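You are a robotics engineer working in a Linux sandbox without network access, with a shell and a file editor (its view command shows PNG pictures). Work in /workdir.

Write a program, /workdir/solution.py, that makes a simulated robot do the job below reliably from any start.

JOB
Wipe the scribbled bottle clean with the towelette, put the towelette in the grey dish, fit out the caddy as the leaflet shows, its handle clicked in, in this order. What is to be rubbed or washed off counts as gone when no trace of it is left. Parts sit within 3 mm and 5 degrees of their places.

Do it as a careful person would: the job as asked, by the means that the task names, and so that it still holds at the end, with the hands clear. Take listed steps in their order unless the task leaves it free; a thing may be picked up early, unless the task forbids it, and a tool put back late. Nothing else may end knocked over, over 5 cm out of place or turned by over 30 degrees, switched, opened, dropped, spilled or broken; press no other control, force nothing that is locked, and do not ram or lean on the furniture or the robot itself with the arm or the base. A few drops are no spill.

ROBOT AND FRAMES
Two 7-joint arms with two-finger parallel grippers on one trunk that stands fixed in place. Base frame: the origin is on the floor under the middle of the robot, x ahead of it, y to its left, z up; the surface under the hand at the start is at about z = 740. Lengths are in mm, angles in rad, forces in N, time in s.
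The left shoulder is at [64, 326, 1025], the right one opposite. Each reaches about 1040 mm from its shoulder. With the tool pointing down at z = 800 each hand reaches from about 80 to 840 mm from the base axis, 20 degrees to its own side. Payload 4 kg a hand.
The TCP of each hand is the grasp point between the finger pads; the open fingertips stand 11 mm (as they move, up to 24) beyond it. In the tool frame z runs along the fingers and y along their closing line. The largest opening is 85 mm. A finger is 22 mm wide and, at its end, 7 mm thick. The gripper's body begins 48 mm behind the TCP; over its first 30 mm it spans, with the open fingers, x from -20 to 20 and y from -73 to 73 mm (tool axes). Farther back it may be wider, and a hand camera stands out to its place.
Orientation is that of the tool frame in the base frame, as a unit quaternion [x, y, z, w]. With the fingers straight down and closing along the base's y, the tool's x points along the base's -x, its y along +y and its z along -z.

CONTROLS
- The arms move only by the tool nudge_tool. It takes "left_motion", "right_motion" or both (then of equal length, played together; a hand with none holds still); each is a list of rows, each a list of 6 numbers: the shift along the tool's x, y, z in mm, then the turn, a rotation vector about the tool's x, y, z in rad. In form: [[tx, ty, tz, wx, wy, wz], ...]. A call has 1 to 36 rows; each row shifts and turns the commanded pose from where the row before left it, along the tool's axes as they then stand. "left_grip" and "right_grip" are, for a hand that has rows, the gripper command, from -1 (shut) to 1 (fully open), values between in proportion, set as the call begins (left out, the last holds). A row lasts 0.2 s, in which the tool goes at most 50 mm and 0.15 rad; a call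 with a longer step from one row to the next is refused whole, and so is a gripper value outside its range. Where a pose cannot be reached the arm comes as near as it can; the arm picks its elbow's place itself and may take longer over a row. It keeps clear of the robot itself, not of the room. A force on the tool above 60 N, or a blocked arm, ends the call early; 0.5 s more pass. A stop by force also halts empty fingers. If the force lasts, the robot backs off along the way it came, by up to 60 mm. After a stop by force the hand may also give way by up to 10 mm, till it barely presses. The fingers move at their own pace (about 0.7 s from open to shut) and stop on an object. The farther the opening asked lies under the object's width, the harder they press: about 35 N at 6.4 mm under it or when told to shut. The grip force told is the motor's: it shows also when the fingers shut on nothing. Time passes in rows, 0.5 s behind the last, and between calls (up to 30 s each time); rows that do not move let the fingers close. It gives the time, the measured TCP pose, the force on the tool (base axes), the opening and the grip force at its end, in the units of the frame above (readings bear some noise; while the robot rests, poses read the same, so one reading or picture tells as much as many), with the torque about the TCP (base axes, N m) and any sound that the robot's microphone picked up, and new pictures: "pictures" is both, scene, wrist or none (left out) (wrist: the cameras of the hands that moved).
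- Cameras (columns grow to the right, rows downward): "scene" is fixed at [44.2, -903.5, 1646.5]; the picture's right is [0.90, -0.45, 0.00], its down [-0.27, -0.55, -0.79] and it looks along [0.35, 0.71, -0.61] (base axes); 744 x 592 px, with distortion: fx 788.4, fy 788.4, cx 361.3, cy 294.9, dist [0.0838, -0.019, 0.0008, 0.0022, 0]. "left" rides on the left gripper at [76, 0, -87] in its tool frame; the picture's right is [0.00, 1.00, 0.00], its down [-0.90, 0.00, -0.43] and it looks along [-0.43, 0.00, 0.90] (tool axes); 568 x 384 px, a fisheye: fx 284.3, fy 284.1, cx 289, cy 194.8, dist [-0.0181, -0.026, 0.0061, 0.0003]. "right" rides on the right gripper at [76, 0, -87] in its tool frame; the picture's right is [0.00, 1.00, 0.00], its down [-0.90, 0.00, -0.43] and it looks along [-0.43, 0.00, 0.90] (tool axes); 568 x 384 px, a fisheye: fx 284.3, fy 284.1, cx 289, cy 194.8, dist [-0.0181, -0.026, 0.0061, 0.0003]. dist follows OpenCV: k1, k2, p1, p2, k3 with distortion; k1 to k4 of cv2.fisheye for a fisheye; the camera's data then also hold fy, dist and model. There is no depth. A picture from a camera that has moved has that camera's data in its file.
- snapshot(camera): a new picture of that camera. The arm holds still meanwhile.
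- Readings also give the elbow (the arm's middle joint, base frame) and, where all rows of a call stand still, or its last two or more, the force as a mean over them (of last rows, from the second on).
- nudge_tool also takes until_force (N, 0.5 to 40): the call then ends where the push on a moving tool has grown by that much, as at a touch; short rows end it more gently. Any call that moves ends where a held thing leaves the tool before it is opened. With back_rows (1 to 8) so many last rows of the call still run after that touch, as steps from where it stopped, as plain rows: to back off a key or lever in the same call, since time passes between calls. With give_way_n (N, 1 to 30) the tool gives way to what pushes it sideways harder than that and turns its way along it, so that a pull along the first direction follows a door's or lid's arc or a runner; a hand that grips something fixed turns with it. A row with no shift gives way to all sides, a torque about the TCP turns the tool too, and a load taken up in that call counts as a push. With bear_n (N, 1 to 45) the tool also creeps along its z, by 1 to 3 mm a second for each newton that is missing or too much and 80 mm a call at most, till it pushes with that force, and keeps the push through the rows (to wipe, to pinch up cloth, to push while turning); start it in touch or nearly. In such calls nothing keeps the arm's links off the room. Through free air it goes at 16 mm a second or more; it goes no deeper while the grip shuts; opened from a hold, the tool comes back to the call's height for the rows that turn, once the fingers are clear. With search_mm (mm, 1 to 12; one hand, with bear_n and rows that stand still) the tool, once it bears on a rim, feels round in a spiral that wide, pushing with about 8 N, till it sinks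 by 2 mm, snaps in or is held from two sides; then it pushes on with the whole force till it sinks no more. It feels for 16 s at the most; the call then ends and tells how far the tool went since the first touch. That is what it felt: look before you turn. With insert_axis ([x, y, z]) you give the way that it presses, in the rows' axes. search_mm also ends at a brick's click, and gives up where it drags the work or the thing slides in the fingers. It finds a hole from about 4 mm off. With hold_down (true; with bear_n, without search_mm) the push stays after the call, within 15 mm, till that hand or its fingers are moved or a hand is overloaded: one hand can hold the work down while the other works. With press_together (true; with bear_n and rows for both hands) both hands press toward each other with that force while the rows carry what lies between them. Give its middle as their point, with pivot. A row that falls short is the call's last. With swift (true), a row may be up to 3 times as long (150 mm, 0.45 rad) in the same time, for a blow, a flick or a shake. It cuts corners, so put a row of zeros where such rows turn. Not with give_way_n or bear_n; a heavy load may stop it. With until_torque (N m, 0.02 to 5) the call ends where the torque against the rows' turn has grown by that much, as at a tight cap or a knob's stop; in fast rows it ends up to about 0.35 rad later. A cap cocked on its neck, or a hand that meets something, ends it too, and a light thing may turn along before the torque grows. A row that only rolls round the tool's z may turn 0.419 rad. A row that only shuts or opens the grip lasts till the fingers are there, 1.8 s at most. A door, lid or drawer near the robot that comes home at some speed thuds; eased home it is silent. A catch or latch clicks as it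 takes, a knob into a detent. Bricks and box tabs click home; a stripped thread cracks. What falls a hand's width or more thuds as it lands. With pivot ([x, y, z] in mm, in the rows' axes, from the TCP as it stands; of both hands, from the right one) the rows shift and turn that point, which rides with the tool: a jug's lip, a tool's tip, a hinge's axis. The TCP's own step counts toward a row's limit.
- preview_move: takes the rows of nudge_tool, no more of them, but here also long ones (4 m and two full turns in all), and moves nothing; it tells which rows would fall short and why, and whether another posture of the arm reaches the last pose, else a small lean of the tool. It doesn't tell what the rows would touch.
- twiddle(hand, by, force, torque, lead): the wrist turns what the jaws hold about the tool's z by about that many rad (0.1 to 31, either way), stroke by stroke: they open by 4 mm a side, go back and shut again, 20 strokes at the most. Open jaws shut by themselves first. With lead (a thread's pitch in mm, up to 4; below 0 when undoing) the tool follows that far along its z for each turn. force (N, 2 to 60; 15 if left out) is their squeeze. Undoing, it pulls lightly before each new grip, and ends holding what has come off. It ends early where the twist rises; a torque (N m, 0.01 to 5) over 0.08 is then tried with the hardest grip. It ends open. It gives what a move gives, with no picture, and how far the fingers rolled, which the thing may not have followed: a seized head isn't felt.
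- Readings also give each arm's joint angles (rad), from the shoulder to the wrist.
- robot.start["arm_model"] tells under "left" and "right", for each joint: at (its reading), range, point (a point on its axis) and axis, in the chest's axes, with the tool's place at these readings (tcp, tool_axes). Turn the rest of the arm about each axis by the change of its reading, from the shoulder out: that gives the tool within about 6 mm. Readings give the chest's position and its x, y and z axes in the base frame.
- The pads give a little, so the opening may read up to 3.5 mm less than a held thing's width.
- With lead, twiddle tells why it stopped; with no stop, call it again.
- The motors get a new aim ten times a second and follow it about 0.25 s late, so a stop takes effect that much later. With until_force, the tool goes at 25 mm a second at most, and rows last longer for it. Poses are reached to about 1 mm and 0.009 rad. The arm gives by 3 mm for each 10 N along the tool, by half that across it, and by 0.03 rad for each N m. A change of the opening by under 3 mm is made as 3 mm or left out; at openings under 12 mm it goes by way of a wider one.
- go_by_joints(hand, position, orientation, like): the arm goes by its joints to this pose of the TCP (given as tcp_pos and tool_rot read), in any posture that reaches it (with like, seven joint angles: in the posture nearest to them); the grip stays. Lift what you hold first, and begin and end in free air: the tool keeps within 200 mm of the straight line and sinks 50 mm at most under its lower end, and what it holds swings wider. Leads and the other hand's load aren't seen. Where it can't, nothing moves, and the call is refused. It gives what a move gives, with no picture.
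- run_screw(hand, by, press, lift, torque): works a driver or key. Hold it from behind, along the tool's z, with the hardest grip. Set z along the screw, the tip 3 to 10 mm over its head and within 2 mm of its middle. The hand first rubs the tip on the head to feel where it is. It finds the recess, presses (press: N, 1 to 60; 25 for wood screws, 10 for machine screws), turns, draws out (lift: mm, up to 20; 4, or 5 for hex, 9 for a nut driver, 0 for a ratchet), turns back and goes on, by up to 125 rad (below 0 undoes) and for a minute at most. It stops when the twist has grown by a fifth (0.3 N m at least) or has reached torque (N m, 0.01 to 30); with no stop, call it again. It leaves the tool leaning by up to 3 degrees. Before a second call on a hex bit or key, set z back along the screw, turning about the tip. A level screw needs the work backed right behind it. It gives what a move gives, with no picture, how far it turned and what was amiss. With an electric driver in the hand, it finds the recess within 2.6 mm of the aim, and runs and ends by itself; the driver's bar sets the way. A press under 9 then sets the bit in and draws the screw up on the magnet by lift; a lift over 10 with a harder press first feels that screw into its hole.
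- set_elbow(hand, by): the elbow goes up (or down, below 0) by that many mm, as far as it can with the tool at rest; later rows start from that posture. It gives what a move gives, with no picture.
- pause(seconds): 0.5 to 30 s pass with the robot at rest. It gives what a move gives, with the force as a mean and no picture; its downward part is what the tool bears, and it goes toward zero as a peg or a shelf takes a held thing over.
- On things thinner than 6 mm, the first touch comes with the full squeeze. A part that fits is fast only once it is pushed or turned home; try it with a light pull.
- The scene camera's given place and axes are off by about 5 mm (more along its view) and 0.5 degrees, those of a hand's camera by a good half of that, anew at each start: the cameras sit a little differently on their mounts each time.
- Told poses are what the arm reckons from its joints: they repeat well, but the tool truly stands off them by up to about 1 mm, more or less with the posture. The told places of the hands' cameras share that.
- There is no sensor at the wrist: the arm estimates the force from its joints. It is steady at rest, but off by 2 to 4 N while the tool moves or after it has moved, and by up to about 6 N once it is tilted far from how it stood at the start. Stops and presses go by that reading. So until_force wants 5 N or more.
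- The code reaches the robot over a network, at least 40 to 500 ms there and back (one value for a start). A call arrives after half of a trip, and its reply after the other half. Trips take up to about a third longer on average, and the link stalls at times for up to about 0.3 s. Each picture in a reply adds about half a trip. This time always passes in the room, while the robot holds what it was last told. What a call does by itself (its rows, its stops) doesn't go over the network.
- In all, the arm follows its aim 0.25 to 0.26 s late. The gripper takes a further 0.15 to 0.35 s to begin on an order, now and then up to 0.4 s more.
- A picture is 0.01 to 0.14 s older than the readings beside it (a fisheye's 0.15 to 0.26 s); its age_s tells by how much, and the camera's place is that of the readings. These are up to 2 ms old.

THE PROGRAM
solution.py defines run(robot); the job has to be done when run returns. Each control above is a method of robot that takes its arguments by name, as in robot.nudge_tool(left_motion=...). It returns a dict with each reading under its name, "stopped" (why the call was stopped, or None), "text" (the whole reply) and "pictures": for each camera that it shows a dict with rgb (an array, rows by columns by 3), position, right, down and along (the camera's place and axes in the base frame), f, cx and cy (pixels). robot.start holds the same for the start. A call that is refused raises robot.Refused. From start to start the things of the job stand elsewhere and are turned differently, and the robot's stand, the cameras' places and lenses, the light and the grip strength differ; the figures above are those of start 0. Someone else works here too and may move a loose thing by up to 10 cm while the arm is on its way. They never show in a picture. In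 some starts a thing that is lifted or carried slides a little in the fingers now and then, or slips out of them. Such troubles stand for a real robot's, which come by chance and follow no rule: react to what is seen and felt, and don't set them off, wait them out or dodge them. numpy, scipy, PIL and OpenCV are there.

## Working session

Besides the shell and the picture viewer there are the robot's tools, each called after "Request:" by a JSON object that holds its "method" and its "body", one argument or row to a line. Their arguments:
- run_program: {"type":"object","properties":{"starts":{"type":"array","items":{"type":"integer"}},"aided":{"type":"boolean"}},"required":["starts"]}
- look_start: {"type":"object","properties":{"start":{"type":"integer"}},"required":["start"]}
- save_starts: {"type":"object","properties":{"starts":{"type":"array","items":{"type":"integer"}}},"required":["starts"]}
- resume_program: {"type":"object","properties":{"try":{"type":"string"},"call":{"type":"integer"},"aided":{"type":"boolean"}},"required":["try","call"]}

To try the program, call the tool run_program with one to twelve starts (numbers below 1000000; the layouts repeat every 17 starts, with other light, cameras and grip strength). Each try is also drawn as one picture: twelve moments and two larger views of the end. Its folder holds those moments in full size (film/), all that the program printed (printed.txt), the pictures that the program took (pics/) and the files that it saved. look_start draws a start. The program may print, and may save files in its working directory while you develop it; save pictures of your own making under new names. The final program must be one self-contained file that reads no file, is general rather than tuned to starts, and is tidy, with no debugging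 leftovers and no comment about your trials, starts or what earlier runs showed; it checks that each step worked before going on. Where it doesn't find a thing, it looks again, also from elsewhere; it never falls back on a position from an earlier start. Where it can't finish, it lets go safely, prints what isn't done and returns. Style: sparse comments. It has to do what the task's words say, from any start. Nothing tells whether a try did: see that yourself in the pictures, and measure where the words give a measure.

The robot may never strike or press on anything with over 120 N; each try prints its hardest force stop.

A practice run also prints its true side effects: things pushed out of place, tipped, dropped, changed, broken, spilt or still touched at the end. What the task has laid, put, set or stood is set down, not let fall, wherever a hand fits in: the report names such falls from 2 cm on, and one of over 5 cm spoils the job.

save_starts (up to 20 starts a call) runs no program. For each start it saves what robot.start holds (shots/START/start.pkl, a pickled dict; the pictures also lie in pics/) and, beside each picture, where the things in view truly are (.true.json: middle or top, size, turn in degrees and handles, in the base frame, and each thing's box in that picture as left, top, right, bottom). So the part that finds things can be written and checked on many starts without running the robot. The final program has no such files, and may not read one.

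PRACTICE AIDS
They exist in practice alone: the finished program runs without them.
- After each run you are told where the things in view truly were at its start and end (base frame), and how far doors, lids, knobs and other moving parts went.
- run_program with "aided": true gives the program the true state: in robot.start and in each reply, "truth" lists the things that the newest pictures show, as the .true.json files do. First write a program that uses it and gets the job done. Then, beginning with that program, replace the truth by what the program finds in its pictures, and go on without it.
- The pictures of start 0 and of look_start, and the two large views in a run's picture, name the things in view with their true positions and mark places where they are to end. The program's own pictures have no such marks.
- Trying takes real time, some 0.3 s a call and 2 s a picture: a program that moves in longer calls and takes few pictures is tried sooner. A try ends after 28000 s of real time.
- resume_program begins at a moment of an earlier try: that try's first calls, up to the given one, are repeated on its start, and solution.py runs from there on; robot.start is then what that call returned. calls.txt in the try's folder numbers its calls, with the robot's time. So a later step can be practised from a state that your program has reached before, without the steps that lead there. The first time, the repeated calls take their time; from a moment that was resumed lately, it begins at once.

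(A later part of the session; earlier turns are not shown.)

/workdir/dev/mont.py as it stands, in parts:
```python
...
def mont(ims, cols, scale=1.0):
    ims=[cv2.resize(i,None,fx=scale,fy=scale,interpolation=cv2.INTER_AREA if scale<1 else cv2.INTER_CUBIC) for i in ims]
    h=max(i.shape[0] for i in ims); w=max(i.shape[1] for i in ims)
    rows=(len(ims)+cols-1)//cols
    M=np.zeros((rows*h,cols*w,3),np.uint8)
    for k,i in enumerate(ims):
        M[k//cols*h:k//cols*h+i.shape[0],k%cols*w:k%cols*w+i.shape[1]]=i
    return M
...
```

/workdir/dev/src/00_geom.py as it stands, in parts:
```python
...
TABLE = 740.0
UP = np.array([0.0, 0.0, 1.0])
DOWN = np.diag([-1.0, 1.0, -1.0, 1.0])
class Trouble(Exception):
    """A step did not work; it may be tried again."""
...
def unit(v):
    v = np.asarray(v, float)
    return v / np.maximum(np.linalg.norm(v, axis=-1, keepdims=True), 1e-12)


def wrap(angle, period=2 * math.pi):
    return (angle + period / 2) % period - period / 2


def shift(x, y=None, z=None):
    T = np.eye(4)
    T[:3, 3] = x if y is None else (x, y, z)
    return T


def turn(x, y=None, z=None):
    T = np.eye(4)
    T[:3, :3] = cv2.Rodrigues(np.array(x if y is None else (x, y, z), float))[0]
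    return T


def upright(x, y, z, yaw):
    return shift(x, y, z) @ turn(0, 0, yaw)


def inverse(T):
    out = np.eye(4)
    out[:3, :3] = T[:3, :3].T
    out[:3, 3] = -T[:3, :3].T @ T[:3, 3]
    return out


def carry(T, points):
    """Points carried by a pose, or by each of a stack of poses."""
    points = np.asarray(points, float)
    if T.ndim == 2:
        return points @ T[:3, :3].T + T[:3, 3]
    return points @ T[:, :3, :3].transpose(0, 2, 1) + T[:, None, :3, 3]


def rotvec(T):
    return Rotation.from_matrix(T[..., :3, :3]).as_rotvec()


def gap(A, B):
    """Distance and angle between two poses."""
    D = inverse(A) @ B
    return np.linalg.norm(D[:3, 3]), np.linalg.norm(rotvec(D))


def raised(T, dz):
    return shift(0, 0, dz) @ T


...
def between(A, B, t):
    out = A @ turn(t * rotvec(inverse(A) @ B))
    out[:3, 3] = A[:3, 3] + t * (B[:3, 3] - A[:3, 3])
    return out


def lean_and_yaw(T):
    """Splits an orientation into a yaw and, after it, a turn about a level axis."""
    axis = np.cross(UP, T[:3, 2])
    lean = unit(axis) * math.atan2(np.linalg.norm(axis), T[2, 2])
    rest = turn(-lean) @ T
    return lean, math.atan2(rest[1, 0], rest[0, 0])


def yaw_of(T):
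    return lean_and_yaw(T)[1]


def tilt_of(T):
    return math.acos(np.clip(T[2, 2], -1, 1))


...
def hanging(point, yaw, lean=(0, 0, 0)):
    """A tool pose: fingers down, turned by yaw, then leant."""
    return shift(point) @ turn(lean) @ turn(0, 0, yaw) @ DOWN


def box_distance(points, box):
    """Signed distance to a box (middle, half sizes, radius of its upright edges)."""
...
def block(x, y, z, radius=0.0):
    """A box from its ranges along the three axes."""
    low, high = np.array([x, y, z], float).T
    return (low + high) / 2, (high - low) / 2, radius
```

```bash
cd /workdir; cat > dev/ortho.py <<'E'
import numpy as np, cv2
def proj(pic,P):
    R=np.array([pic['right'],pic['down'],pic['along']]); c=(P-np.array(pic['position']))@R.T
    r=np.hypot(c[...,0],c[...,1]); th=np.arctan2(r,c[...,2]); k=pic['dist']
    d=th*(1+k[0]*th**2+k[1]*th**4+k[2]*th**6+k[3]*th**8)/np.maximum(r,1e-9)
    return np.stack([pic['cx']+pic['f']*c[...,0]*d,pic['cy']+pic['fy']*c[...,1]*d],-1)
def ortho(pic,o,u,v,ur,vr,s=3,grid=20,gain=1.5):
    U,V=np.meshgrid(np.arange(ur[0],ur[1],1/s),np.arange(vr[0],vr[1],1/s))
    uv=proj(pic,np.array(o)+U[...,None]*np.array(u)+V[...,None]*np.array(v)).astype(np.float32)
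    im=cv2.remap(pic['rgb'][...,::-1],uv[...,0],uv[...,1],cv2.INTER_CUBIC)
    im=(255*(im/255.)**(1/gain)).astype(np.uint8).copy()
    if grid:
        for a in range(-400,400,grid):
            for b in range(-400,400,grid):
                cv2.circle(im,(int((a-ur[0])*s),int((b-vr[0])*s)),1,(0,255,255),-1)
            cv2.putText(im,str(a),(int((a-ur[0])*s)-10,10),0,.35,(0,0,255)); cv2.putText(im,str(a),(0,int((a-vr[0])*s)+3),0,.35,(0,0,255))
    return im
E
python3 - <<'E'
import sys,pickle; sys.path.insert(0,'dev')
from ortho import *; from mont import mont
from scipy.spatial.transform import Rotation as Rot
recs=pickle.load(open('runs/005_start0/recs.pkl','rb'))
ims=[]
for tag,c,r in recs:
    p=np.array(r['left_tcp_pos']); print(tag,r['left_opening'])
    vr=(-190,40) if tag!='side2' else (-330,-100)
    ims.append(ortho(r['pictures']['right'],p,(1,0,0),(0,0,-1),(-110,130),vr,2.5))
cv2.imwrite('out/a.png',mont(ims,3))
E
```

```text
open 85.3
g-0.1 38.0
g-0.93 2.0
side 2.0
side2 2.0
camside 85.3
```

View /workdir/out/a.png

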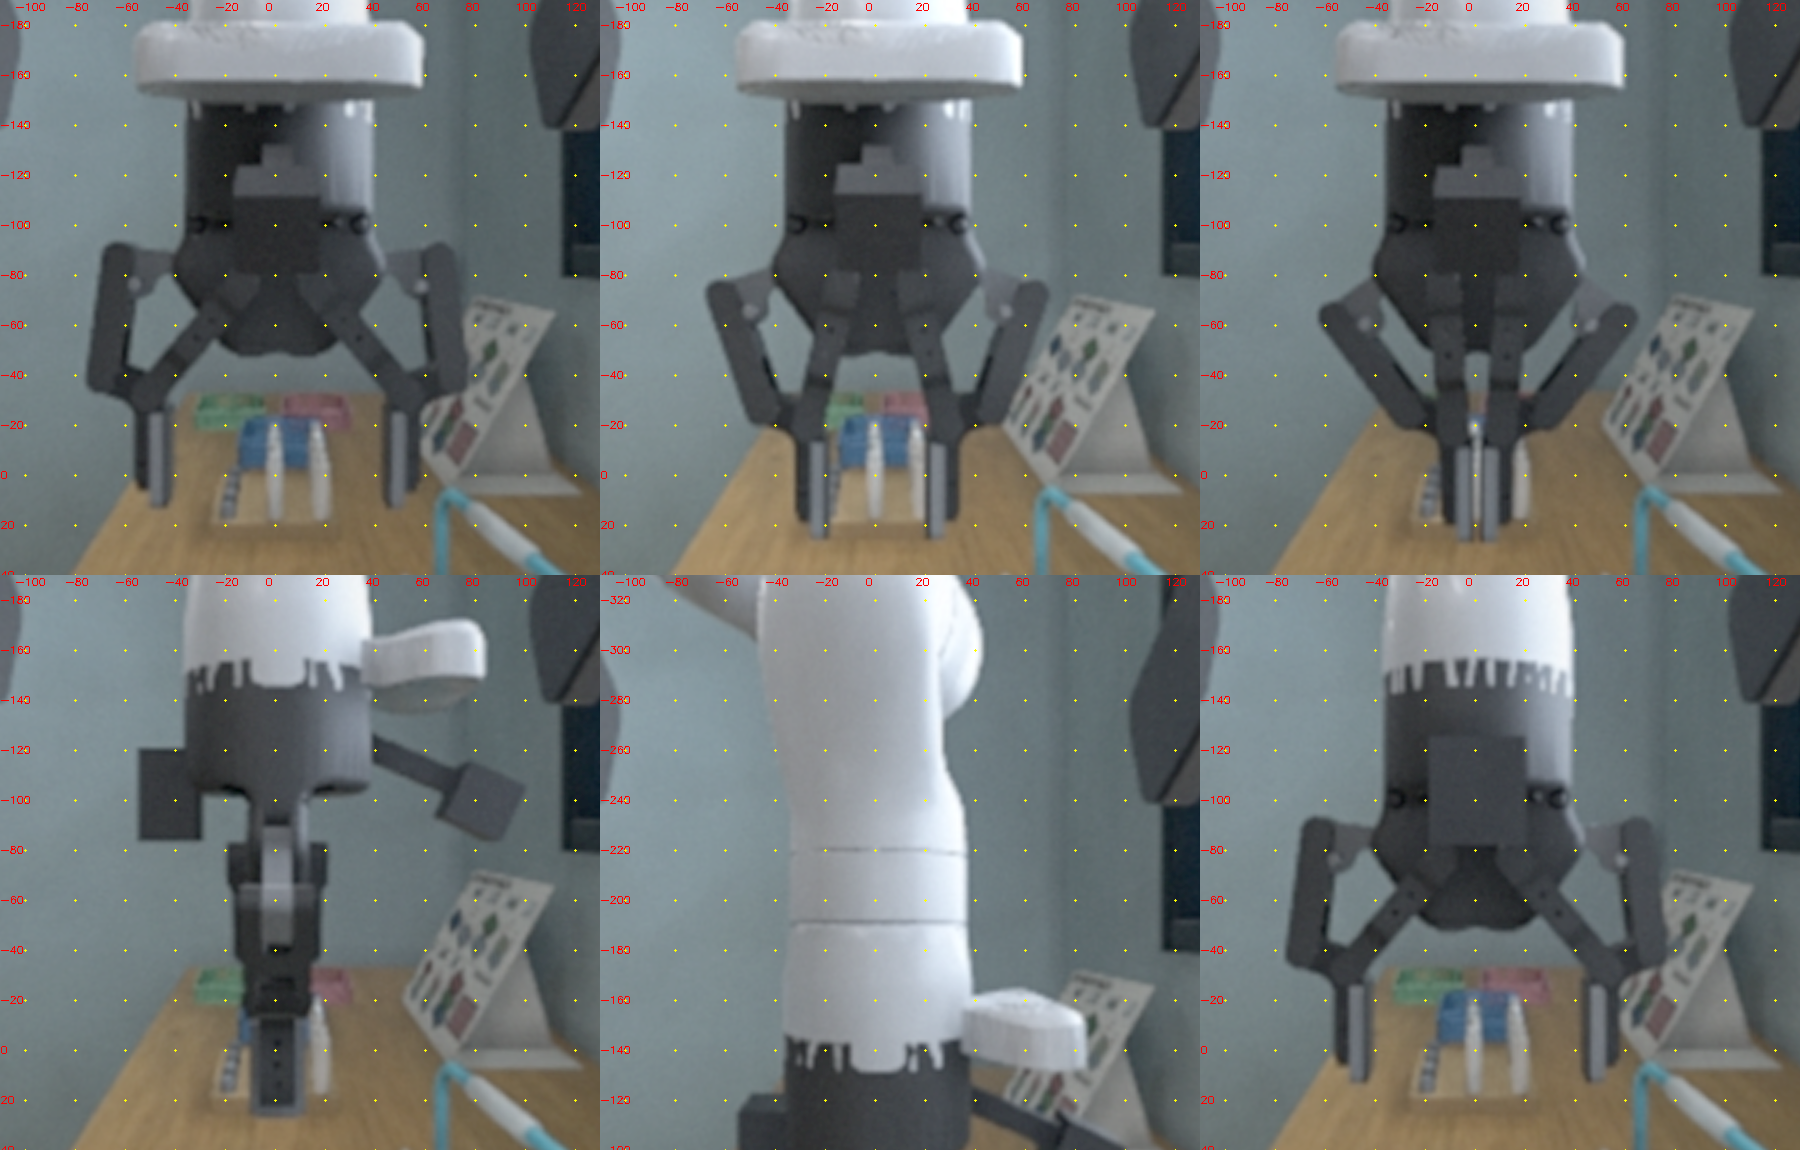

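```bash
cd /workdir
cat > dev/src/10_motion.py <<'E'

# ---------------------------------------------------------------- the arms

UPPER_ARM, FOREARM, HAND_LENGTH = 420.8, 314.5, 309.5
FULL_OPENING = 85.3
ROW_MM, ROW_RAD = 47.0, 0.142


def tip_reach(opening):
    """How far the fingertips stand beyond the TCP."""
    return math.sqrt(57.15 ** 2 - (opening / 2 - 5.1) ** 2) - 32.0


def hand_balls(opening):
    """Balls (x, y, z, radius) that fill the gripper, its camera and the wrist."""
    w, tip = opening / 2, tip_reach(opening)
    knuckle = np.array([w + 23, tip - 49])
    crank = np.array([np.interp(opening, (0, 38, 85), v) for v in ((55, 61, 62), (-63, -71, -85))])
    finger = [(x, w + 3.5, tip - 3.5, 3.5) for x in (-7.5, 0, 7.5)]
    finger += [(x, w + 6.5, tip - s, 6.5) for x in (-5, 5) for s in (12, 20, 28, 36)]
    finger += [(x, *(knuckle + t * (crank - knuckle)), 8.5) for x in (-4, 4) for t in (0, .33, .66, 1)]
    finger += [(x, w + 9 + t * (4 - w), tip - 46 - t * (tip + 38), 8) for x in (-10, 10) for t in (0, .3, .6)]
    finger += [(0, 12, -63, 15), (0, 22, -84, 20), (0, 24, -116, 14), (21, 12, -116, 14), (-21, 12, -116, 14),
               (62, 28, -157, 22)]
    middle = [(82, 0, -99, 20), (52, 0, -116, 11), (62, 0, -157, 22), (-42, 0, -98, 21), (0, 0, -135, 39),
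              (0, 0, -172, 41), (0, 0, -212, 41), (0, 0, -255, 46), (0, 0, -305, 55)]
    finger = np.array(finger)
    return np.vstack([finger, finger * (1, -1, 1, 1), middle])


def limb_balls(shoulder, elbow, wrist):
    steps = np.linspace(0, 1, 6)[:-1, None]
    points = np.concatenate([a[..., None, :] + steps * (b - a)[..., None, :]
                             for a, b in ((np.broadcast_to(shoulder, elbow.shape), elbow), (elbow, wrist))], -2)
    return points, np.full(points.shape[-2], 58.0)


def posture(shoulder, poses):
    """Wrist, elbow (raised), reach, wrist bend and wrist roll for a stack of tool poses."""
    z = poses[:, :3, 2]
    wrist = poses[:, :3, 3] - HAND_LENGTH * z
    reach = np.linalg.norm(wrist - shoulder, axis=1)
    out = (wrist - shoulder) / reach[:, None]
    span = np.minimum(reach, UPPER_ARM + FOREARM - 0.1)
    along = (UPPER_ARM ** 2 - FOREARM ** 2 + span ** 2) / (2 * span)
    height = np.sqrt(np.maximum(UPPER_ARM ** 2 - along ** 2, 0))
    elbow = shoulder + along[:, None] * out + height[:, None] * unit(UP - out * out[:, 2:])
    fore = np.einsum('ni,nij->nj', unit(wrist - elbow), poses[:, :3, :3])
    return wrist, elbow, reach, np.arccos(np.clip(fore[:, 2], -1, 1)), np.arctan2(fore[:, 1], fore[:, 0])


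def resampled(keys, speed=1.0):
    """One pose a row along straight pieces, eased in and out."""
    lengths = [max(d / ROW_MM, a / ROW_RAD) for d, a in (gap(A, B) for A, B in zip(keys, keys[1:]))]
    marks = np.concatenate([[0], np.cumsum(lengths)])
    steps = []
    while sum(steps) < marks[-1] or not steps:
        n = len(steps) + 1
        steps = [min(speed, 0.3 * (min(i, n - 1 - i) + 1)) for i in range(n)]
    poses = []
    for s in np.cumsum(steps) * marks[-1] / sum(steps):
        i = min(np.searchsorted(marks, s, side='right') - 1, len(lengths) - 1)
        poses.append(between(keys[i], keys[i + 1], min((s - marks[i]) / max(lengths[i], 1e-9), 1.0)))
    return poses


class Hand:
    """One arm: readings, moves, and the search for free ways."""

    def __init__(self, cell, side):
        self.cell, self.side = cell, side
        start = cell.robot.start
        foot = start['arm_model'][side]['point'][0]
        self.shoulder = np.array(start['chest position']) + (foot[0], foot[1], 0)
        self.sign = 1 if side == 'left' else -1
        self.aim = self.at
        self.load = None
        self.grasp = None

    def reading(self, name):
        return self.cell.reply[f'{self.side}_{name}']

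    @property
    def at(self):
        T = shift(self.reading('tcp_pos'))
        T[:3, :3] = Rotation.from_quat(self.reading('tool_rot')).as_matrix()
        return T

    @property
    def opening(self):
        return self.reading('opening')

    @property
    def force(self):
        return np.array(self.reading('wrist_force'))

    @property
    def other(self):
        return self.cell.right if self.side == 'left' else self.cell.left

    def bearing(self, point):
        return math.atan2(point[1] - self.shoulder[1], point[0] - self.shoulder[0])

    def send(self, poses, width=None, **options):
        """Runs one row for each pose. Returns why it stopped, if it did."""
        for first in range(0, len(poses), 36):
            rows = []
            for T in poses[first:first + 36]:
                step = inverse(self.aim) @ T
                rows.append([round(float(v), 5) for v in (*step[:3, 3], *rotvec(step))])
                self.aim = T
            order = {f'{self.side}_motion': rows}
            if width is not None:
                order[f'{self.side}_grip'] = float(np.clip(2 * width / FULL_OPENING - 1, -1, 1))
            reply = self.cell.call('nudge_tool', **order, **options)
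            distance, angle = gap(self.aim, self.at)
            if reply['stopped'] or distance > 6 or angle > 0.05 or 'bear_n' in options:
                self.aim = self.at
            if reply['stopped']:
                return reply['stopped']
            if (distance > 6 or angle > 0.05) and 'bear_n' not in options:
                return 'fell short'
        return None

    def line(self, *keys, speed=1.0, **options):
        return self.send(resampled([self.aim, *keys], speed), **options)

    def move(self, *keys, **options):
        why = self.line(*keys, **options)
        if why:
            raise Trouble(f'the {self.side} hand was stopped: {why}')

    def grip(self, width):
        self.send([self.aim], width)

    def settle(self, goal, mm=0.7, rad=0.005, tries=4):
        """Corrects the pose until the reading is that near to the goal."""
        for _ in range(tries):
            distance, angle = gap(self.at, goal)
            if distance <= mm and angle <= rad:
                return
            self.aim = between(self.aim, self.at, 0.5) if distance > 1.2 or angle > 0.009 else self.aim
            self.line(goal)

    def raise_elbow(self, goal):
        """Goes to a pose by the joints, into the posture that the planning assumes."""
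        _, _, _, bend, roll = posture(self.shoulder, goal[None])
        like = [-self.sign * self.bearing(goal[:3, 3]), 0.3, 0.0, 1.4, 0.0, bend[0], -self.sign * roll[0]]
        self.cell.call('go_by_joints', hand=self.side, position=goal[:3, 3].tolist(),
                       orientation=Rotation.from_matrix(goal[:3, :3]).as_quat().tolist(),
                       like=[float(v) for v in like])
        self.aim = goal if gap(goal, self.at)[0] < 3 else self.at

    def balls(self):
        """Middles and radii of balls that fill this arm and its load as they stand."""
        T, hand = self.at, self.outline(self.opening, self.load, self.grasp)
        limb, radii = limb_balls(self.shoulder, np.array(self.reading('elbow')), carry(T, (0, 0, -HAND_LENGTH)))
        return np.vstack([carry(T, hand[:, :3]), limb]), np.concatenate([hand[:, 3], radii])

    @staticmethod
    def outline(opening, load=None, grasp=None):
        balls = hand_balls(opening)
        if load is None:
            return balls
        return np.vstack([balls, np.c_[carry(inverse(grasp), load.balls[:, :3]), load.balls[:, 3]]])

    def slack(self, poses):
        """How far each pose is from the arm's limits; below 0 it is beyond them."""
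        _, _, reach, bend, roll = posture(self.shoulder, poses)
        return np.min([(729 - reach) / 100, (reach - 290) / 100, 1.97 - bend, bend - 0.3, 2.85 - np.abs(roll)], 0)

    def room(self, poses, opening, load=None, grasp=None, ignore=(), other_arm=True):
        """The free distance round the arm, and its load, at each pose."""
        balls = self.outline(opening, load, grasp)
        wrist, elbow = posture(self.shoulder, poses)[:2]
        limb, limb_radii = limb_balls(self.shoulder, elbow, wrist)
        points = np.concatenate([carry(poses, balls[:, :3]), limb], 1)
        radii = np.concatenate([balls[:, 3], limb_radii])
        free = np.minimum((points[..., 2] - radii).min(1) - TABLE, 80.0)
        for thing in self.cell.things.values():
            if thing.pose is None or thing is load or thing in ignore or thing is self.other.load:
                continue
            local = carry(inverse(thing.pose), points)
            near = box_distance(local, thing.bounds) - radii < 80
            if near.any():
                distance = np.full(near.shape, 80.0)
                distance[near] = thing.distance(local[near]) - np.broadcast_to(radii, near.shape)[near]
                free = np.minimum(free, distance.min(1))
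        if other_arm:
            middles, sizes = self.other.balls()
            flat = points.reshape(-1, 3)
            squares = (flat ** 2).sum(1)[:, None] + (middles ** 2).sum(1) - 2 * flat @ middles.T
            distance = (np.sqrt(np.maximum(squares, 0)) - sizes).min(1).reshape(points.shape[:2]) - radii
            free = np.minimum(free, distance.min(1) - 25)
        return free

    def ways(self, start, goal, frame):
        """Candidate ways, as stops (point, share of the turn done), with the spin to make."""
        a, b = start[:3, 3], goal[:3, 3]
        spin = wrap(yaw_of(goal @ frame) - yaw_of(start @ frame))
        hub = self.shoulder + (380, -self.sign * 110, 0)
        found = []
        for z in (None, *np.arange(min(a[2], b[2]) + 20, 1140, 35)):
            high = [p if z is None else np.array([p[0], p[1], max(z, p[2])]) for p in (a, b)]
            drawn = [p + 70 * unit((self.shoulder - p) * (1, 1, 0)) * (p[2] > q[2] + 1) for p, q in zip(high, (a, b))]
            level = max(high[0][2], high[1][2])
            centre = np.array([hub[0], hub[1], level])
            for p, q in (high, drawn)[:1 if z is None else 2]:
                half = (p + q) / 4 + centre / 2
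                for middle in ([], [(half, .5)], [(centre, 0), (centre, 1)], [(q, 0)], [(p, 1)]):
                    stops = [(a, 0), (p, 0), *middle, (q, 1), (b, 1)]
                    for angle in (spin, spin - math.copysign(2 * math.pi, spin)):
                        cost = sum(max(np.linalg.norm(v[0] - u[0]) / ROW_MM, abs(angle * (v[1] - u[1])) / ROW_RAD)
                                   + 0.2 * np.linalg.norm(v[0] - u[0]) / ROW_MM for u, v in zip(stops, stops[1:]))
                        found.append((cost, stops, angle))
        return [way[1:] for way in sorted(found, key=lambda way: way[0])]

    def route(self, start, goal, opening, load=None, grasp=None, margin=14.0, other_arm=True):
        """Poses along a free way within reach, or None."""
        frame = DOWN if load is None else inverse(grasp)
        if load is not None and max(tilt_of(start @ frame), tilt_of(goal @ frame)) > 2.0:
            frame = DOWN
        (lean0, yaw0), (lean1, _) = lean_and_yaw(start @ frame), lean_and_yaw(goal @ frame)
        ends = np.array([start, goal])
        margin = min(margin, self.room(ends, opening, load, grasp, other_arm=other_arm).min() - 1.5)
        least = min(0.0, self.slack(ends).min() - 0.02)
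        swing = np.linalg.norm(lean1 - lean0)
        for stops, spin in self.ways(start, goal, frame):
            points, shares = [stops[0][0]], [0.0]
            for (p, s), (q, t) in zip(stops, stops[1:]):
                n = math.ceil(max(np.linalg.norm(q - p) / 22, (t - s) * math.hypot(spin, swing) / 0.14))
                points += [p + (q - p) * (i + 1) / n for i in range(n)]
                shares += [s + (t - s) * (i + 1) / n for i in range(n)]
            shares = np.array(shares)[:, None]
            poses = np.tile(np.eye(4), (len(points), 1, 1))
            poses[:, :3, :3] = ((Rotation.from_rotvec(lean0 + shares * (lean1 - lean0))
                                 * Rotation.from_rotvec((yaw0 + shares * spin) * UP)).as_matrix() @ frame[:3, :3].T)
            poses[:, :3, 3] = points
            if self.slack(poses).min() < least or np.abs(np.diff(posture(self.shoulder, poses)[4])).max(initial=0) > 1:
                continue
            if all(self.room(part, opening, load, grasp, other_arm=other_arm).min() >= margin
                   for part in (poses[::4], poses)):
                return [*poses[1:-1], goal]
        return None

    def travel(self, goal, width=None, speed=1.0):
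        """Goes to a pose along a free way; the other arm makes room if it must."""
        opening = max(self.opening, width or 0)
        way = self.route(self.aim, goal, opening, self.load, self.grasp)
        blocked = way is None or self.room(goal[None], opening, self.load, self.grasp)[0] < min(
            10, self.room(goal[None], opening, self.load, self.grasp, other_arm=False)[0])
        if blocked and not self.other.parked:
            self.other.park()
            way = self.route(self.aim, goal, opening, self.load, self.grasp)
        if way is None:
            raise Trouble(f'no free way for the {self.side} hand')
        self.move(*way, width=width, speed=speed)

    @property
    def rest(self):
        return hanging(self.shoulder + (370, self.sign * 130, 45), -self.sign * 1.6)

    @property
    def parked(self):
        return np.linalg.norm(self.at[:3, 3] - self.rest[:3, 3]) < 30

    def park(self):
        if self.parked:
            return
        point = self.rest[:3, 3]
        roll = posture(self.shoulder, self.aim[None])[4][0]
        goals = [hanging(point, self.bearing(point) + math.pi + float(np.clip(roll, -2, 2)))]
        if self.load is not None:
            goals.insert(0, shift(point - self.aim[:3, 3]) @ self.aim)
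        for goal in goals:
            way = self.slack(goal[None])[0] > 0 and self.route(self.aim, goal, self.opening, self.load, self.grasp)
            if way:
                return self.move(*way)
        raise Trouble(f'the {self.side} hand cannot get out of the way')

E
python3 - <<'E'
import sys; sys.path.insert(0,'dev')
exec(open('dev/src/00_geom.py').read()); exec(open('dev/src/10_motion.py').read())
# check roll sign against readings
for side,p,yaw,q in [('right',(375.8,-16.4,1113),0,2.374),('right',(600,-100,980),np.radians(-170),.077),('right',(556,24,838),np.radians(-87),1.21),('left',(470,150,1000),np.pi/2,1.09),('left',(470,150,1000),np.pi,-.37),('left',(450,400,1100),np.pi,.183)]:
    S=np.array([60,330 if side=='left' else -330,1025.])
    w,e,r,b,ro=posture(S,hanging(p,yaw)[None]); print(side,q,ro,b,r,e.round(), wrap(yaw-math.atan2(p[1]-S[1],p[0]-S[0])-np.pi))
E
```

```text
right 2.374 [2.35968987] [1.56274703] [596.72510421] [[ 153. -238. 1425.]] 2.3596898683943923
right 0.077 [-0.22812173] [1.40336572] [643.78587279] [[ 315. -222. 1342.]] -0.2281217283524395
right 1.21 [1.00328825] [1.10634341] [621.56113939] [[ 327. -139. 1288.]] 1.0032882521191304
left 1.09 [-1.15710711] [1.22104737] [530.50942499] [[ 199.  269. 1417.]] -1.1571071135160331
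left -0.37 [0.41368921] [1.22104737] [530.50942499] [[ 199.  269. 1417.]] 0.4136892132788632
left 0.183 [-0.17759617] [1.48153209] [552.12340106] [[ 142.  345. 1438.]] -0.17759616728348782
```

```bash
cd /workdir; df -h . | tail -1; free -g | head -2; cat > dev/hook.py <<'E'

# ---- development logging
import pickle as _pickle, time as _time, traceback as _tb
class _Logged:
    def __init__(s, robot):
        s._r = robot; s.Refused = robot.Refused; s.start = robot.start; s.log = []; s.note = ''
        s._add('start', {}, robot.start)
    def _add(s, name, kw, r):
        d = {k: v for k, v in r.items() if k not in ('pictures',)}
        d['pictures'] = {c: {k: v for k, v in p.items() if k != 'rgb'} for c, p in r.get('pictures', {}).items()}
        s.log.append((name, kw, d, s.note))
    def __getattr__(s, name):
        f = getattr(s._r, name)
        def g(**kw):
            r = f(**kw); s._add(name, kw, r)
            if len(s.log) % 40 == 0: s.save()
            return r
        return g
    def save(s):
        _pickle.dump(s.log, open('log.pkl', 'wb'))
_run = run
def run(robot):
    r = _Logged(robot)
    np.set_printoptions(suppress=True, precision=2, linewidth=200)
    import sys, io
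    out = sys.stdout; sys.stdout = open('out.txt', 'w', buffering=1); t0 = _time.time()
    try:
        _run(r)
    except Exception:
        _tb.print_exc(file=sys.stdout)
    finally:
        r.save(); sys.stdout.close(); sys.stdout = out
        print('real', round(_time.time() - t0), 'cpu', round(_time.process_time()), ''.join(open('out.txt').readlines()[-2:])[-300:])
E
cat > dev/e2.py <<'E'

class Thing:
    def __init__(s, name, boxes):
        s.name, s.boxes, s.pose = name, boxes, None
        lo = np.min([b[0]-b[1] for b in boxes], 0); hi = np.max([b[0]+b[1] for b in boxes], 0)
        s.bounds = ((lo+hi)/2, (hi-lo)/2, 0.)
        pts = []
        for m, h, r in boxes:
            rad = min(h.min(), 16)
            g = np.meshgrid(*[np.linspace(-(v-rad), v-rad, max(1, math.ceil((v-rad)/10)+1)) for v in h])
            pts.append(np.c_[np.stack(g, -1).reshape(-1, 3)+m, np.full(g[0].size, rad)])
        s.balls = np.vstack(pts)
    def distance(s, p):
        return np.min([box_distance(p, b) for b in s.boxes], 0)
class Cell:
    def __init__(s, robot):
        s.robot = robot; s.reply = dict(robot.start); s.things = {}
        s.left, s.right = Hand(s, 'left'), Hand(s, 'right')
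    def call(s, name, **kw):
        r = getattr(s.robot, name)(**kw); s.reply.update(r); return r
    def truth(s):
        k = 0
        for t in s.reply['truth']:
            if 'centre' not in t or 'size' not in t: continue
            n = t['name']
            if n == 'short divider': n += str(k); k += 1
            x, y, z = t['size']
            if n not in s.things:
                b = [block((-x/2, x/2), (-y/2, y/2), (0, z))]
                if n == 'leaflet': b = [block((-x/2, x/2), (-y/2+i*13.4, y/2), (0, 26.5*(i+1))) for i in range(10)]
                s.things[n] = Thing(n, b)
            s.things[n].pose = upright(*t['centre'][:2], t['foot_top_z'][0], math.radians(t['yaw']))
            s.things[n].h = z
    def snap(s, hand, note):
        s.robot.note = note
        hand.send([hand.aim], pictures='wrist'); s.robot.note = ''
def survey(c):
    for hand, stops in ((c.right, [(480,-300,-90),(600,-90,-90),(620,-350,90),(480,-110,90)]), (c.left, [(560,330,90),(590,90,90),(460,230,-90),(580,480,-90)])):
        for i, (x, y, yaw) in enumerate(stops):
            T = hanging((x, y, 1085), math.radians(yaw))
            if i == 0:
                if hand is c.right: c.left.raise_elbow(c.left.rest)
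                if hand is c.right: hand.raise_elbow(T)
                else: c.right.park()
            hand.travel(T); c.snap(hand, 'survey')
    c.left.park()
def aimed(eye, target, up):
    d = unit(np.array(target, float)-eye); a = math.radians(15)
    y = unit(np.cross(d, up)); x = np.cross(y, d)
    T = np.eye(4); T[:3,:3] = np.c_[x, y, d]; T = T @ turn(0, a, 0); T[:3, 3] = eye
    return T @ shift(-76, 0, 87.4)
def run(robot):
    c = Cell(robot); c.truth(); survey(c); c.truth()
    L, R = c.left, c.right
    # side looks
    show = np.array([470, -90, 1020.])
    L.travel(aimed(np.array([470, 130, 975.]), show-(0, 0, 60), np.array([0, 0, -1.])) if 0 else aimed(np.array([470, 130, 985.]), show-(0, 0, 55), np.array([1., 0, 0])))
    for n, w in (('scribbled bottle', 32), ('bath foam bottle', 32), ('hair oil bottle', 38), ('talc shaker', 44), ('hand cream tube', 30), ('deodorant stick', 30)):
        th = c.things[n]; best = None
        for flip in (0, math.pi):
            g = hanging((0, 0, th.h-3), flip); T = th.pose @ g
            sl = R.slack(np.array([T, raised(T, 60)])).min()
            if best is None or sl > best[0]: best = (sl, g, T)
        sl, g, T = best
        print(n, 'slack', sl)
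        if sl < 0: continue
        R.travel(raised(T, 70), width=85); c.snap(R, 'hover '+n)
        R.grip(w+14); R.move(T, speed=.4); c.snap(R, 'at '+n); R.grip(0); print(' closed', R.opening, R.reading('finger_force'), R.force); c.snap(R, 'closed '+n)
        f0 = R.force
        R.load, R.grasp = th, g
        R.move(raised(T, 30), speed=.4); print(' lifted', R.force-f0)
        for yaw in (-90, -180, -270):
            R.travel(hanging(show, math.radians(yaw))); c.snap(L, f'side {n} {yaw}')
        print(' truth', [t for t in c.reply['truth'] if t['name'] == n], R.at[:3, 3], math.degrees(yaw_of(R.at @ inverse(g))))
        R.travel(raised(T, 30)); R.move(raised(T, .5), speed=.3); R.grip(w+14); R.load = None
        R.move(raised(T, 70), speed=.6)
    R.park(); L.park()
    show = np.array([470, 120, 1040.])
    R.travel(aimed(np.array([470, -130, 1010.]), show-(0, 0, 55), np.array([1., 0, 0])))
    for n, dz in (('short divider0', 10), ('long divider', 10), ('carrying handle', 0)):
        th = c.things[n]; best = None
        for flip in (0, math.pi):
            g = hanging((0, 0, th.h+dz), flip); T = th.pose @ g
            sl = L.slack(np.array([T, raised(T, 60)])).min()
            if best is None or sl > best[0]: best = (sl, g, T)
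        sl, g, T = best
        print(n, 'slack', sl)
        L.travel(raised(T, 70), width=85); c.snap(L, 'hover '+n)
        L.grip(32 if dz == 0 else 20); L.move(T, speed=.4); c.snap(L, 'at '+n); L.grip(0); print(' closed', L.opening, L.reading('finger_force'), L.force); c.snap(L, 'closed '+n)
        f0 = L.force; L.load, L.grasp = th, g
        L.move(raised(T, 40), speed=.3); print(' lifted', L.force-f0)
        for yaw in (90, 180):
            L.travel(hanging(show, math.radians(yaw))); c.snap(R, f'side {n} {yaw}')
        print(' truth', [t for t in c.reply['truth'] if t['name'][:5] == n[:5]], L.at[:3, 3])
        L.travel(raised(T, 40)); L.settle(raised(T, 40)); print(' back', L.line(raised(T, .5), speed=.3, until_force=10), L.at[:3, 3]-T[:3, 3], L.force); L.grip(32 if dz == 0 else 20); L.load = None
        L.move(raised(T, 70), speed=.6)
    print('done')
E
cat dev/src/00_geom.py dev/src/10_motion.py dev/e2.py dev/hook.py > solution.py
```

```text
/dev/vda        252G  1.5G   80G   2% /
               total        used        free      shared  buff/cache   available
Mem:               3           0           3           0           0           3
```

Request:
{"method": "run_program", "body": {
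  "starts": [6],
  "aided": true
}}

```text
start 6: the program ran to its end; ended at 78 s after 30 calls; force stops 0; side effects: none; picture: runs/006_start6/film.png
truly, at the start (base frame, mm): towelette middle [353.0, 69.0, 745.0], its own corners [[294.0, 142.0, 740.0], [287.0, 13.0, 741.0], [411.0, 1.0, 742.0], [419.0, 137.0, 740.0]], 92% lying open; scribbled bottle middle [388.0, -182.0, 806.0], turned -6.0 degrees; grey dish top [363.0, 340.0, 743.0], turned -90.0 degrees; toiletry caddy middle [575.0, 53.0, 775.0], turned -98.0 degrees; long divider middle [592.0, 359.0, 783.0], turned -82.0 degrees; short divider middle [513.0, 348.0, 783.0], turned -82.0 degrees; short divider middle [552.0, 354.0, 783.0], turned -82.0 degrees; bath foam bottle middle [425.0, -381.0, 803.0], turned -44.0 degrees; hair oil bottle middle [614.0, -195.0, 804.0], turned -40.0 degrees; talc shaker middle [329.0, -74.0, 797.0], turned -144.0 degrees; hand cream tube middle [590.0, -321.0, 800.0], turned 75.0 degrees; deodorant stick middle [466.0, -209.0, 796.0], turned 58.0 degrees; carrying handle middle [631.0, 365.0, 815.0], turned -82.0 degrees; grey dish middle [363.0, 340.0, 751.0], turned -90.0 degrees; divider stand middle [572.0, 356.0, 752.0], turned -82.0 degrees
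truly, at the end (base frame, mm): towelette middle [353.0, 69.0, 745.0], its own corners [[294.0, 142.0, 740.0], [287.0, 13.0, 741.0], [411.0, 1.0, 742.0], [419.0, 137.0, 740.0]], 92% lying open; scribbled bottle middle [423.0, -94.0, 756.0], turned -40.0 degrees; grey dish top [363.0, 340.0, 743.0], turned -90.0 degrees; toiletry caddy middle [575.0, 53.0, 775.0], turned -98.0 degrees; long divider middle [592.0, 359.0, 783.0], turned -82.0 degrees; short divider middle [513.0, 348.0, 783.0], turned -82.0 degrees; short divider middle [552.0, 354.0, 783.0], turned -82.0 degrees; bath foam bottle middle [425.0, -381.0, 803.0], turned -44.0 degrees; hair oil bottle middle [614.0, -195.0, 804.0], turned -40.0 degrees; talc shaker middle [329.0, -74.0, 797.0], turned -144.0 degrees; hand cream tube middle [590.0, -321.0, 800.0], turned 75.0 degrees; deodorant stick middle [466.0, -209.0, 796.0], turned 58.0 degrees; carrying handle middle [631.0, 365.0, 815.0], turned -82.0 degrees; grey dish middle [363.0, 340.0, 751.0], turned -90.0 degrees; leaflet middle [821.0, 14.0, 873.0], turned -92.0 degrees; divider stand middle [572.0, 356.0, 752.0], turned -82.0 degrees
real 85 cpu 1     raise Trouble(f'the {self.side} hand was stopped: {why}')
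<run_path>.Trouble: the right hand was stopped: stopped in row 1 (right hand): the held thing left the tool; the commanded pose is now the measured one
```

```bash
cd /workdir; cat runs/006_start6/out.txt | head -8; cat > dev/logs.py <<'E'
import pickle, glob, cv2, numpy as np, os
def load(run):
    run=glob.glob(f'/workdir/runs/{run:03d}_*')[0] if isinstance(run,int) else run
    log=pickle.load(open(run+'/log.pkl','rb'))
    files={c:sorted(glob.glob(f'{run}/pics/*_{c}.png')) for c in ('left','right','scene')}
    for name,kw,r,note in log:
        for c,p in r['pictures'].items():
            p['file']=files[c].pop(0) if files[c] else None
    return log
def rgb(p):
    if 'rgb' not in p: p['rgb']=np.ascontiguousarray(cv2.imread(p['file'])[...,::-1])
    return p['rgb']
def brief(log,a=0,b=None):
    for i,(name,kw,r,note) in list(enumerate(log))[a:b]:
        h='left' if 'left_motion' in kw or kw.get('hand')=='left' else 'right'
        if h+'_tcp_pos' not in r: print(i,name,note); continue
        print(i,name[:5],h[0],len(kw.get(h+'_motion',[])),{k:(round(v,2) if isinstance(v,float) else v) for k,v in kw.items() if 'motion' not in k and k not in('position','orientation','like','hand')},'t',r['time_s'],r[h+'_tcp_pos'],'F',r[h+'_wrist_force'],'w',r[h+'_opening'],r[h+'_finger_force'],(r['stopped'] or '')[:70],note,[v for k,v in r.items() if 'sound' in k or 'hear' in k] or '')
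if __name__=='__main__':
    import sys
    brief(load(int(sys.argv[1])),*map(int,sys.argv[2:]))
E
python3 dev/logs.py 6 22; python3 - <<'E'
import sys; sys.path.insert(0,'/workdir/dev')
from logs import *; from mont import mont
log=load(6); print(log[-1][2]['text'][:400]); print(log[-2][2]['text'][:200])
ps=[p for l in log for c,p in l[2]['pictures'].items()][-3:]
cv2.imwrite('/workdir/out/a.png',mont([cv2.imread(p['file']) for p in ps]+[cv2.resize(cv2.imread(f),(483,384)) for f in sorted(glob.glob('/workdir/runs/006_start6/film/*'))[-3:]],3))
E
```

```text
scribbled bottle slack 0.4134506164667036
 closed 28.0 35.8 [ 0.7 -0.7 -0.5]
 lifted [-1.  -0.2  0.4]
Traceback (most recent call last):
  File "solution.py", line 532, in run
    _run(r)
    ~~~~^^^
  File "solution.py", line 480, in run
22 nudge r 19 {'right_grip': 0.99} t 67.2 [387.3, -181.9, 938.4] F [0.5, -0.4, -0.4] w 85.3 0.0   
23 nudge r 1 {'pictures': 'wrist'} t 68.2 [387.5, -182.1, 938.8] F [0.5, -0.5, -0.3] w 85.3 0.0  hover scribbled bottle 
24 nudge r 1 {'right_grip': 0.08} t 69.9 [387.5, -182.1, 938.8] F [0.5, -0.6, -0.2] w 46.3 0.1   
25 nudge r 5 {} t 71.7 [387.5, -182.3, 868.7] F [0.6, -0.8, -0.7] w 46.3 0.1   
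26 nudge r 1 {'pictures': 'wrist'} t 72.7 [387.5, -182.3, 868.7] F [0.7, -0.8, -0.6] w 46.3 0.1  at scribbled bottle 
27 nudge r 1 {'right_grip': -1.0} t 74.3 [387.6, -182.2, 868.7] F [0.7, -0.7, -0.5] w 28.0 35.8   
28 nudge r 1 {'pictures': 'wrist'} t 75.3 [387.6, -182.2, 868.7] F [0.8, -0.7, -0.5] w 28.0 35.9  closed scribbled bottle 
29 nudge r 3 {} t 76.8 [388.0, -182.2, 899.5] F [-0.2, -0.9, -0.1] w 28.8 0.0   
30 nudge r 15 {} t 77.5 [388.6, -181.3, 899.3] F [0.4, -0.9, -0.2] w 0.0 28.0 stopped in row 1 (right hand): the held thing left the tool; the comma  
time_s: 77.5
left_tcp_pos: [419.5, 26.7, 976.1]
left_tool_rot: [0.732, 0.089, 0.096, 0.669]
left_wrist_force: [-0.2, 1.3, 1.0]
left_torque: [0.25, -0.01, -0.04]
left_opening: 85.3
left_finger_force: 0.0
left_joint angles: [-0.23, 0.846, -0.333, 2.405, -1.868, 1.267, 1.74]
left_elbow: [363.8, 407.1, 1305.1]
right_tcp_pos: [388.6, -181.3, 899.3]
right_tool_rot: [0.999, -0.048, 0.001, 0.002]
right_wr
time_s: 76.8
left_tcp_pos: [419.5, 26.6, 976.1]
left_tool_rot: [0.732, 0.089, 0.096, 0.669]
left_wrist_force: [-0.2, 1.3, 1.0]
left_torque: [0.25, 0.0, -0.03]
left_opening: 85.3
left_finger_force: 0.1
```

View /workdir/out/a.png

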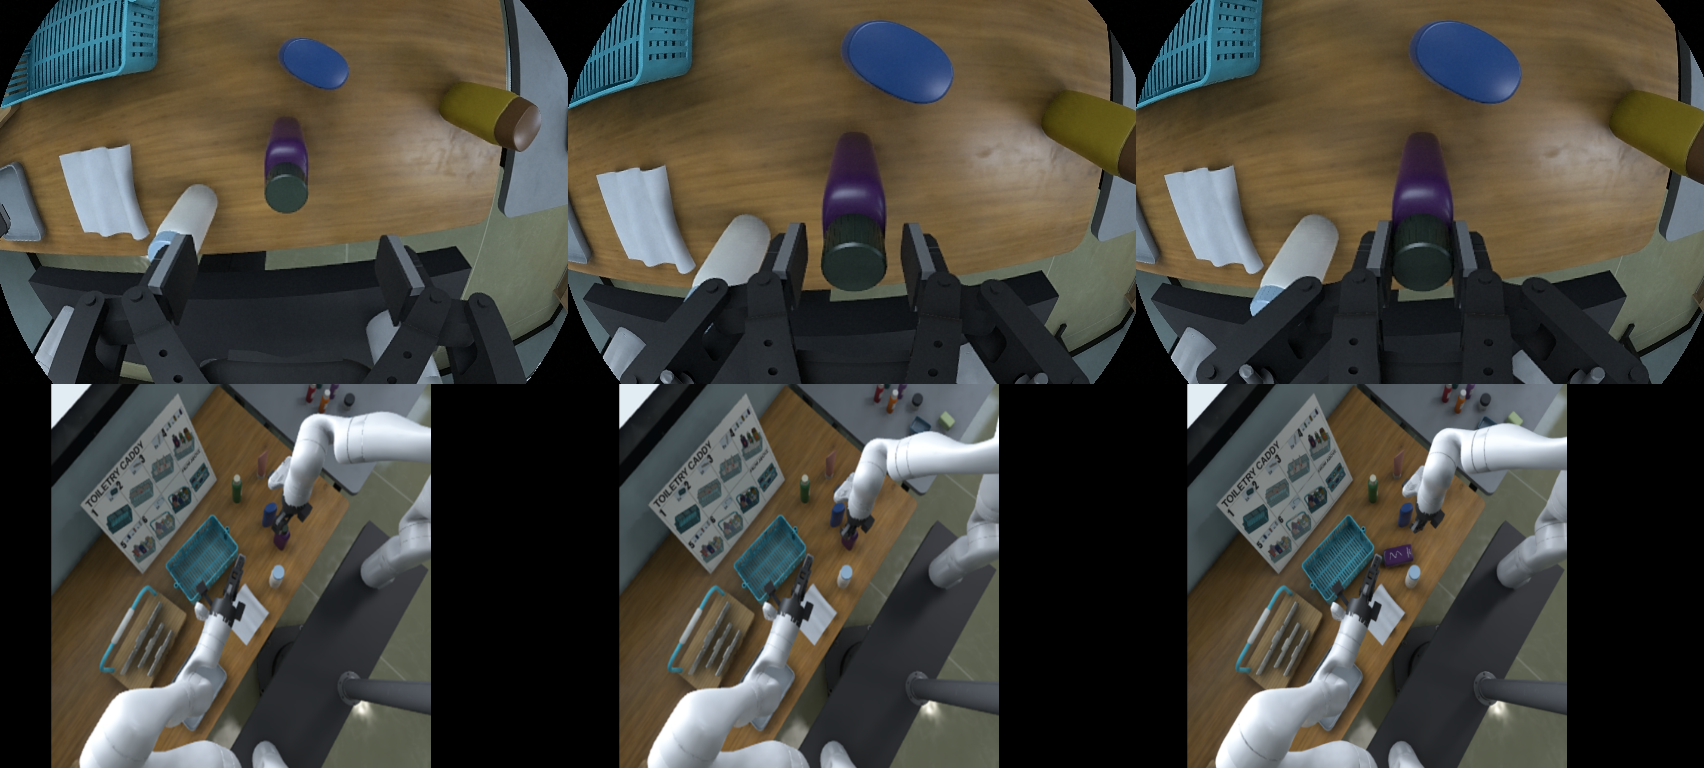

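```bash
cd /workdir
python3 - <<'E'
s=open('/workdir/dev/e2.py').read()
s=s.replace("""        R.move(raised(T, 30), speed=.4); print(' lifted', R.force-f0)
        for yaw in (-90, -180, -270):
            R.travel(hanging(show, math.radians(yaw))); c.snap(L, f'side {n} {yaw}')
""","""        try:
            R.move(raised(T, 30), speed=.4); print(' lifted', R.force-f0)
            for yaw in (-90, -180, -270):
                R.travel(hanging(show, math.radians(yaw))); c.snap(L, f'side {n} {yaw}')
        except Trouble as e:
            print(' TROUBLE', e); R.load = None; R.grip(85); R.move(raised(R.aim, 70)); c.snap(R, 'lost'); print([t for t in c.reply['truth'] if t['name'] == n]); continue
""")
s=s.replace("""        L.move(raised(T, 40), speed=.3); print(' lifted', L.force-f0)
        for yaw in (90, 180):
            L.travel(hanging(show, math.radians(yaw))); c.snap(R, f'side {n} {yaw}')
""","""        try:
            L.move(raised(T, 40), speed=.3); print(' lifted', L.force-f0)
            for yaw in (90, 180):
                L.travel(hanging(show, math.radians(yaw))); c.snap(R, f'side {n} {yaw}')
        except Trouble as e:
            print(' TROUBLE', e); L.load = None; L.grip(85); L.move(raised(L.aim, 70)); c.snap(L, 'lost'); continue
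""")
open('/workdir/dev/e2.py','w').write(s)
E
cat dev/src/00_geom.py dev/src/10_motion.py dev/e2.py dev/hook.py > solution.py
```

```text
(no output)
```

Request:
{"method": "run_program", "body": {
  "starts": [7,5],
  "aided": true
}}

```text
start 7: the program ran to its end; ended at 324 s after 169 calls; force stops 0; side effects: none; picture: runs/007_start7/film.png
truly, at the start (base frame, mm): towelette middle [353.0, 169.0, 745.0], its own corners [[294.0, 242.0, 740.0], [287.0, 113.0, 741.0], [411.0, 101.0, 742.0], [419.0, 237.0, 740.0]], 92% lying open; scribbled bottle middle [380.0, -57.0, 806.0], turned -171.0 degrees; grey dish top [363.0, 440.0, 743.0], turned -90.0 degrees; toiletry caddy middle [513.0, 102.0, 775.0], turned -96.0 degrees; long divider middle [622.0, 458.0, 783.0], turned -94.0 degrees; short divider middle [542.0, 464.0, 783.0], turned -94.0 degrees; short divider middle [582.0, 461.0, 783.0], turned -94.0 degrees; bath foam bottle middle [343.0, -139.0, 803.0], turned -28.0 degrees; hair oil bottle middle [531.0, -80.0, 804.0], turned -8.0 degrees; talc shaker middle [651.0, -64.0, 797.0], turned 149.0 degrees; hand cream tube middle [462.0, -80.0, 800.0], turned 7.0 degrees; deodorant stick middle [308.0, -227.0, 796.0], turned 91.0 degrees; carrying handle middle [662.0, 455.0, 815.0], turned -94.0 degrees; divider stand middle [602.0, 460.0, 752.0], turned -94.0 degrees; grey dish middle [363.0, 440.0, 751.0], turned -90.0 degrees; rack post middle [526.0, 832.0, 795.0], turned 90.0 degrees
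truly, at the end (base frame, mm): towelette middle [353.0, 169.0, 745.0], its own corners [[294.0, 242.0, 740.0], [287.0, 113.0, 741.0], [411.0, 101.0, 742.0], [419.0, 237.0, 740.0]], 92% lying open; scribbled bottle middle [380.0, -57.0, 806.0], turned -171.0 degrees; grey dish top [363.0, 440.0, 743.0], turned -90.0 degrees; toiletry caddy middle [511.0, 103.0, 775.0], turned -97.0 degrees; long divider middle [497.0, 300.0, 741.0], turned 180.0 degrees; short divider middle [541.0, 464.0, 783.0], turned -94.0 degrees; short divider middle [582.0, 461.0, 783.0], turned -94.0 degrees; bath foam bottle middle [346.0, -144.0, 803.0], turned -28.0 degrees; hair oil bottle middle [531.0, -80.0, 804.0], turned -9.0 degrees; talc shaker middle [612.0, 38.0, 762.0], turned 171.0 degrees; hand cream tube middle [461.0, -79.0, 800.0], turned 6.0 degrees; deodorant stick middle [431.0, -165.0, 796.0], turned -161.0 degrees; carrying handle middle [662.0, 455.0, 816.0], turned -94.0 degrees; divider stand middle [602.0, 460.0, 752.0], turned -94.0 degrees; orange miniature middle [537.0, -570.0, 779.0], turned -90.0 degrees; soap saucer middle [396.0, -580.0, 751.0], turned -86.0 degrees
real 534 cpu 2  back None [-0.6  0.3  0.6] [1.  0.7 0.7]
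done

start 5: the program ran to its end; ended at 324 s after 167 calls; force stops 0; side effects: none; picture: runs/007_start5/film.png
truly, at the start (base frame, mm): towelette middle [403.0, 119.0, 745.0], its own corners [[344.0, 192.0, 740.0], [337.0, 63.0, 741.0], [461.0, 51.0, 742.0], [469.0, 187.0, 740.0]], 92% lying open; scribbled bottle middle [391.0, -4.0, 806.0], turned -172.0 degrees; grey dish top [413.0, 390.0, 743.0], turned -90.0 degrees; toiletry caddy middle [553.0, 110.0, 775.0], turned -88.0 degrees; long divider middle [675.0, 417.0, 783.0], turned -106.0 degrees; short divider middle [598.0, 439.0, 783.0], turned -106.0 degrees; short divider middle [636.0, 428.0, 783.0], turned -106.0 degrees; bath foam bottle middle [492.0, -353.0, 803.0], turned -165.0 degrees; hair oil bottle middle [596.0, -87.0, 804.0], turned -102.0 degrees; talc shaker middle [697.0, -86.0, 797.0], turned 7.0 degrees; hand cream tube middle [607.0, -268.0, 800.0], turned -154.0 degrees; deodorant stick middle [419.0, -182.0, 796.0], turned -137.0 degrees; carrying handle middle [713.0, 406.0, 815.0], turned -106.0 degrees; grey dish middle [413.0, 390.0, 751.0], turned -90.0 degrees; divider stand middle [655.0, 423.0, 752.0], turned -106.0 degrees
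truly, at the end (base frame, mm): towelette middle [403.0, 119.0, 745.0], its own corners [[344.0, 192.0, 740.0], [337.0, 63.0, 741.0], [461.0, 51.0, 742.0], [469.0, 187.0, 740.0]], 92% lying open; scribbled bottle middle [391.0, -4.0, 806.0], turned -172.0 degrees; grey dish top [413.0, 390.0, 743.0], turned -90.0 degrees; toiletry caddy middle [553.0, 110.0, 775.0], turned -88.0 degrees; long divider middle [678.0, 415.0, 783.0], turned -106.0 degrees; short divider middle [603.0, 438.0, 783.0], turned -106.0 degrees; short divider middle [640.0, 427.0, 783.0], turned -106.0 degrees; bath foam bottle middle [491.0, -353.0, 803.0], turned -165.0 degrees; hair oil bottle middle [596.0, -89.0, 804.0], turned -102.0 degrees; talc shaker middle [697.0, -86.0, 797.0], turned 7.0 degrees; hand cream tube middle [607.0, -269.0, 800.0], turned -155.0 degrees; deodorant stick middle [419.0, -182.0, 796.0], turned -137.0 degrees; carrying handle middle [724.0, 403.0, 816.0], turned -106.0 degrees; divider stand middle [659.0, 422.0, 752.0], turned -106.0 degrees; grey dish middle [413.0, 390.0, 751.0], turned -90.0 degrees; rack post middle [576.0, 782.0, 795.0], turned 90.0 degrees
real 556 cpu 2     raise Trouble(f'the {self.side} hand was stopped: {why}')
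<run_path>.Trouble: the left hand was stopped: fell short
```

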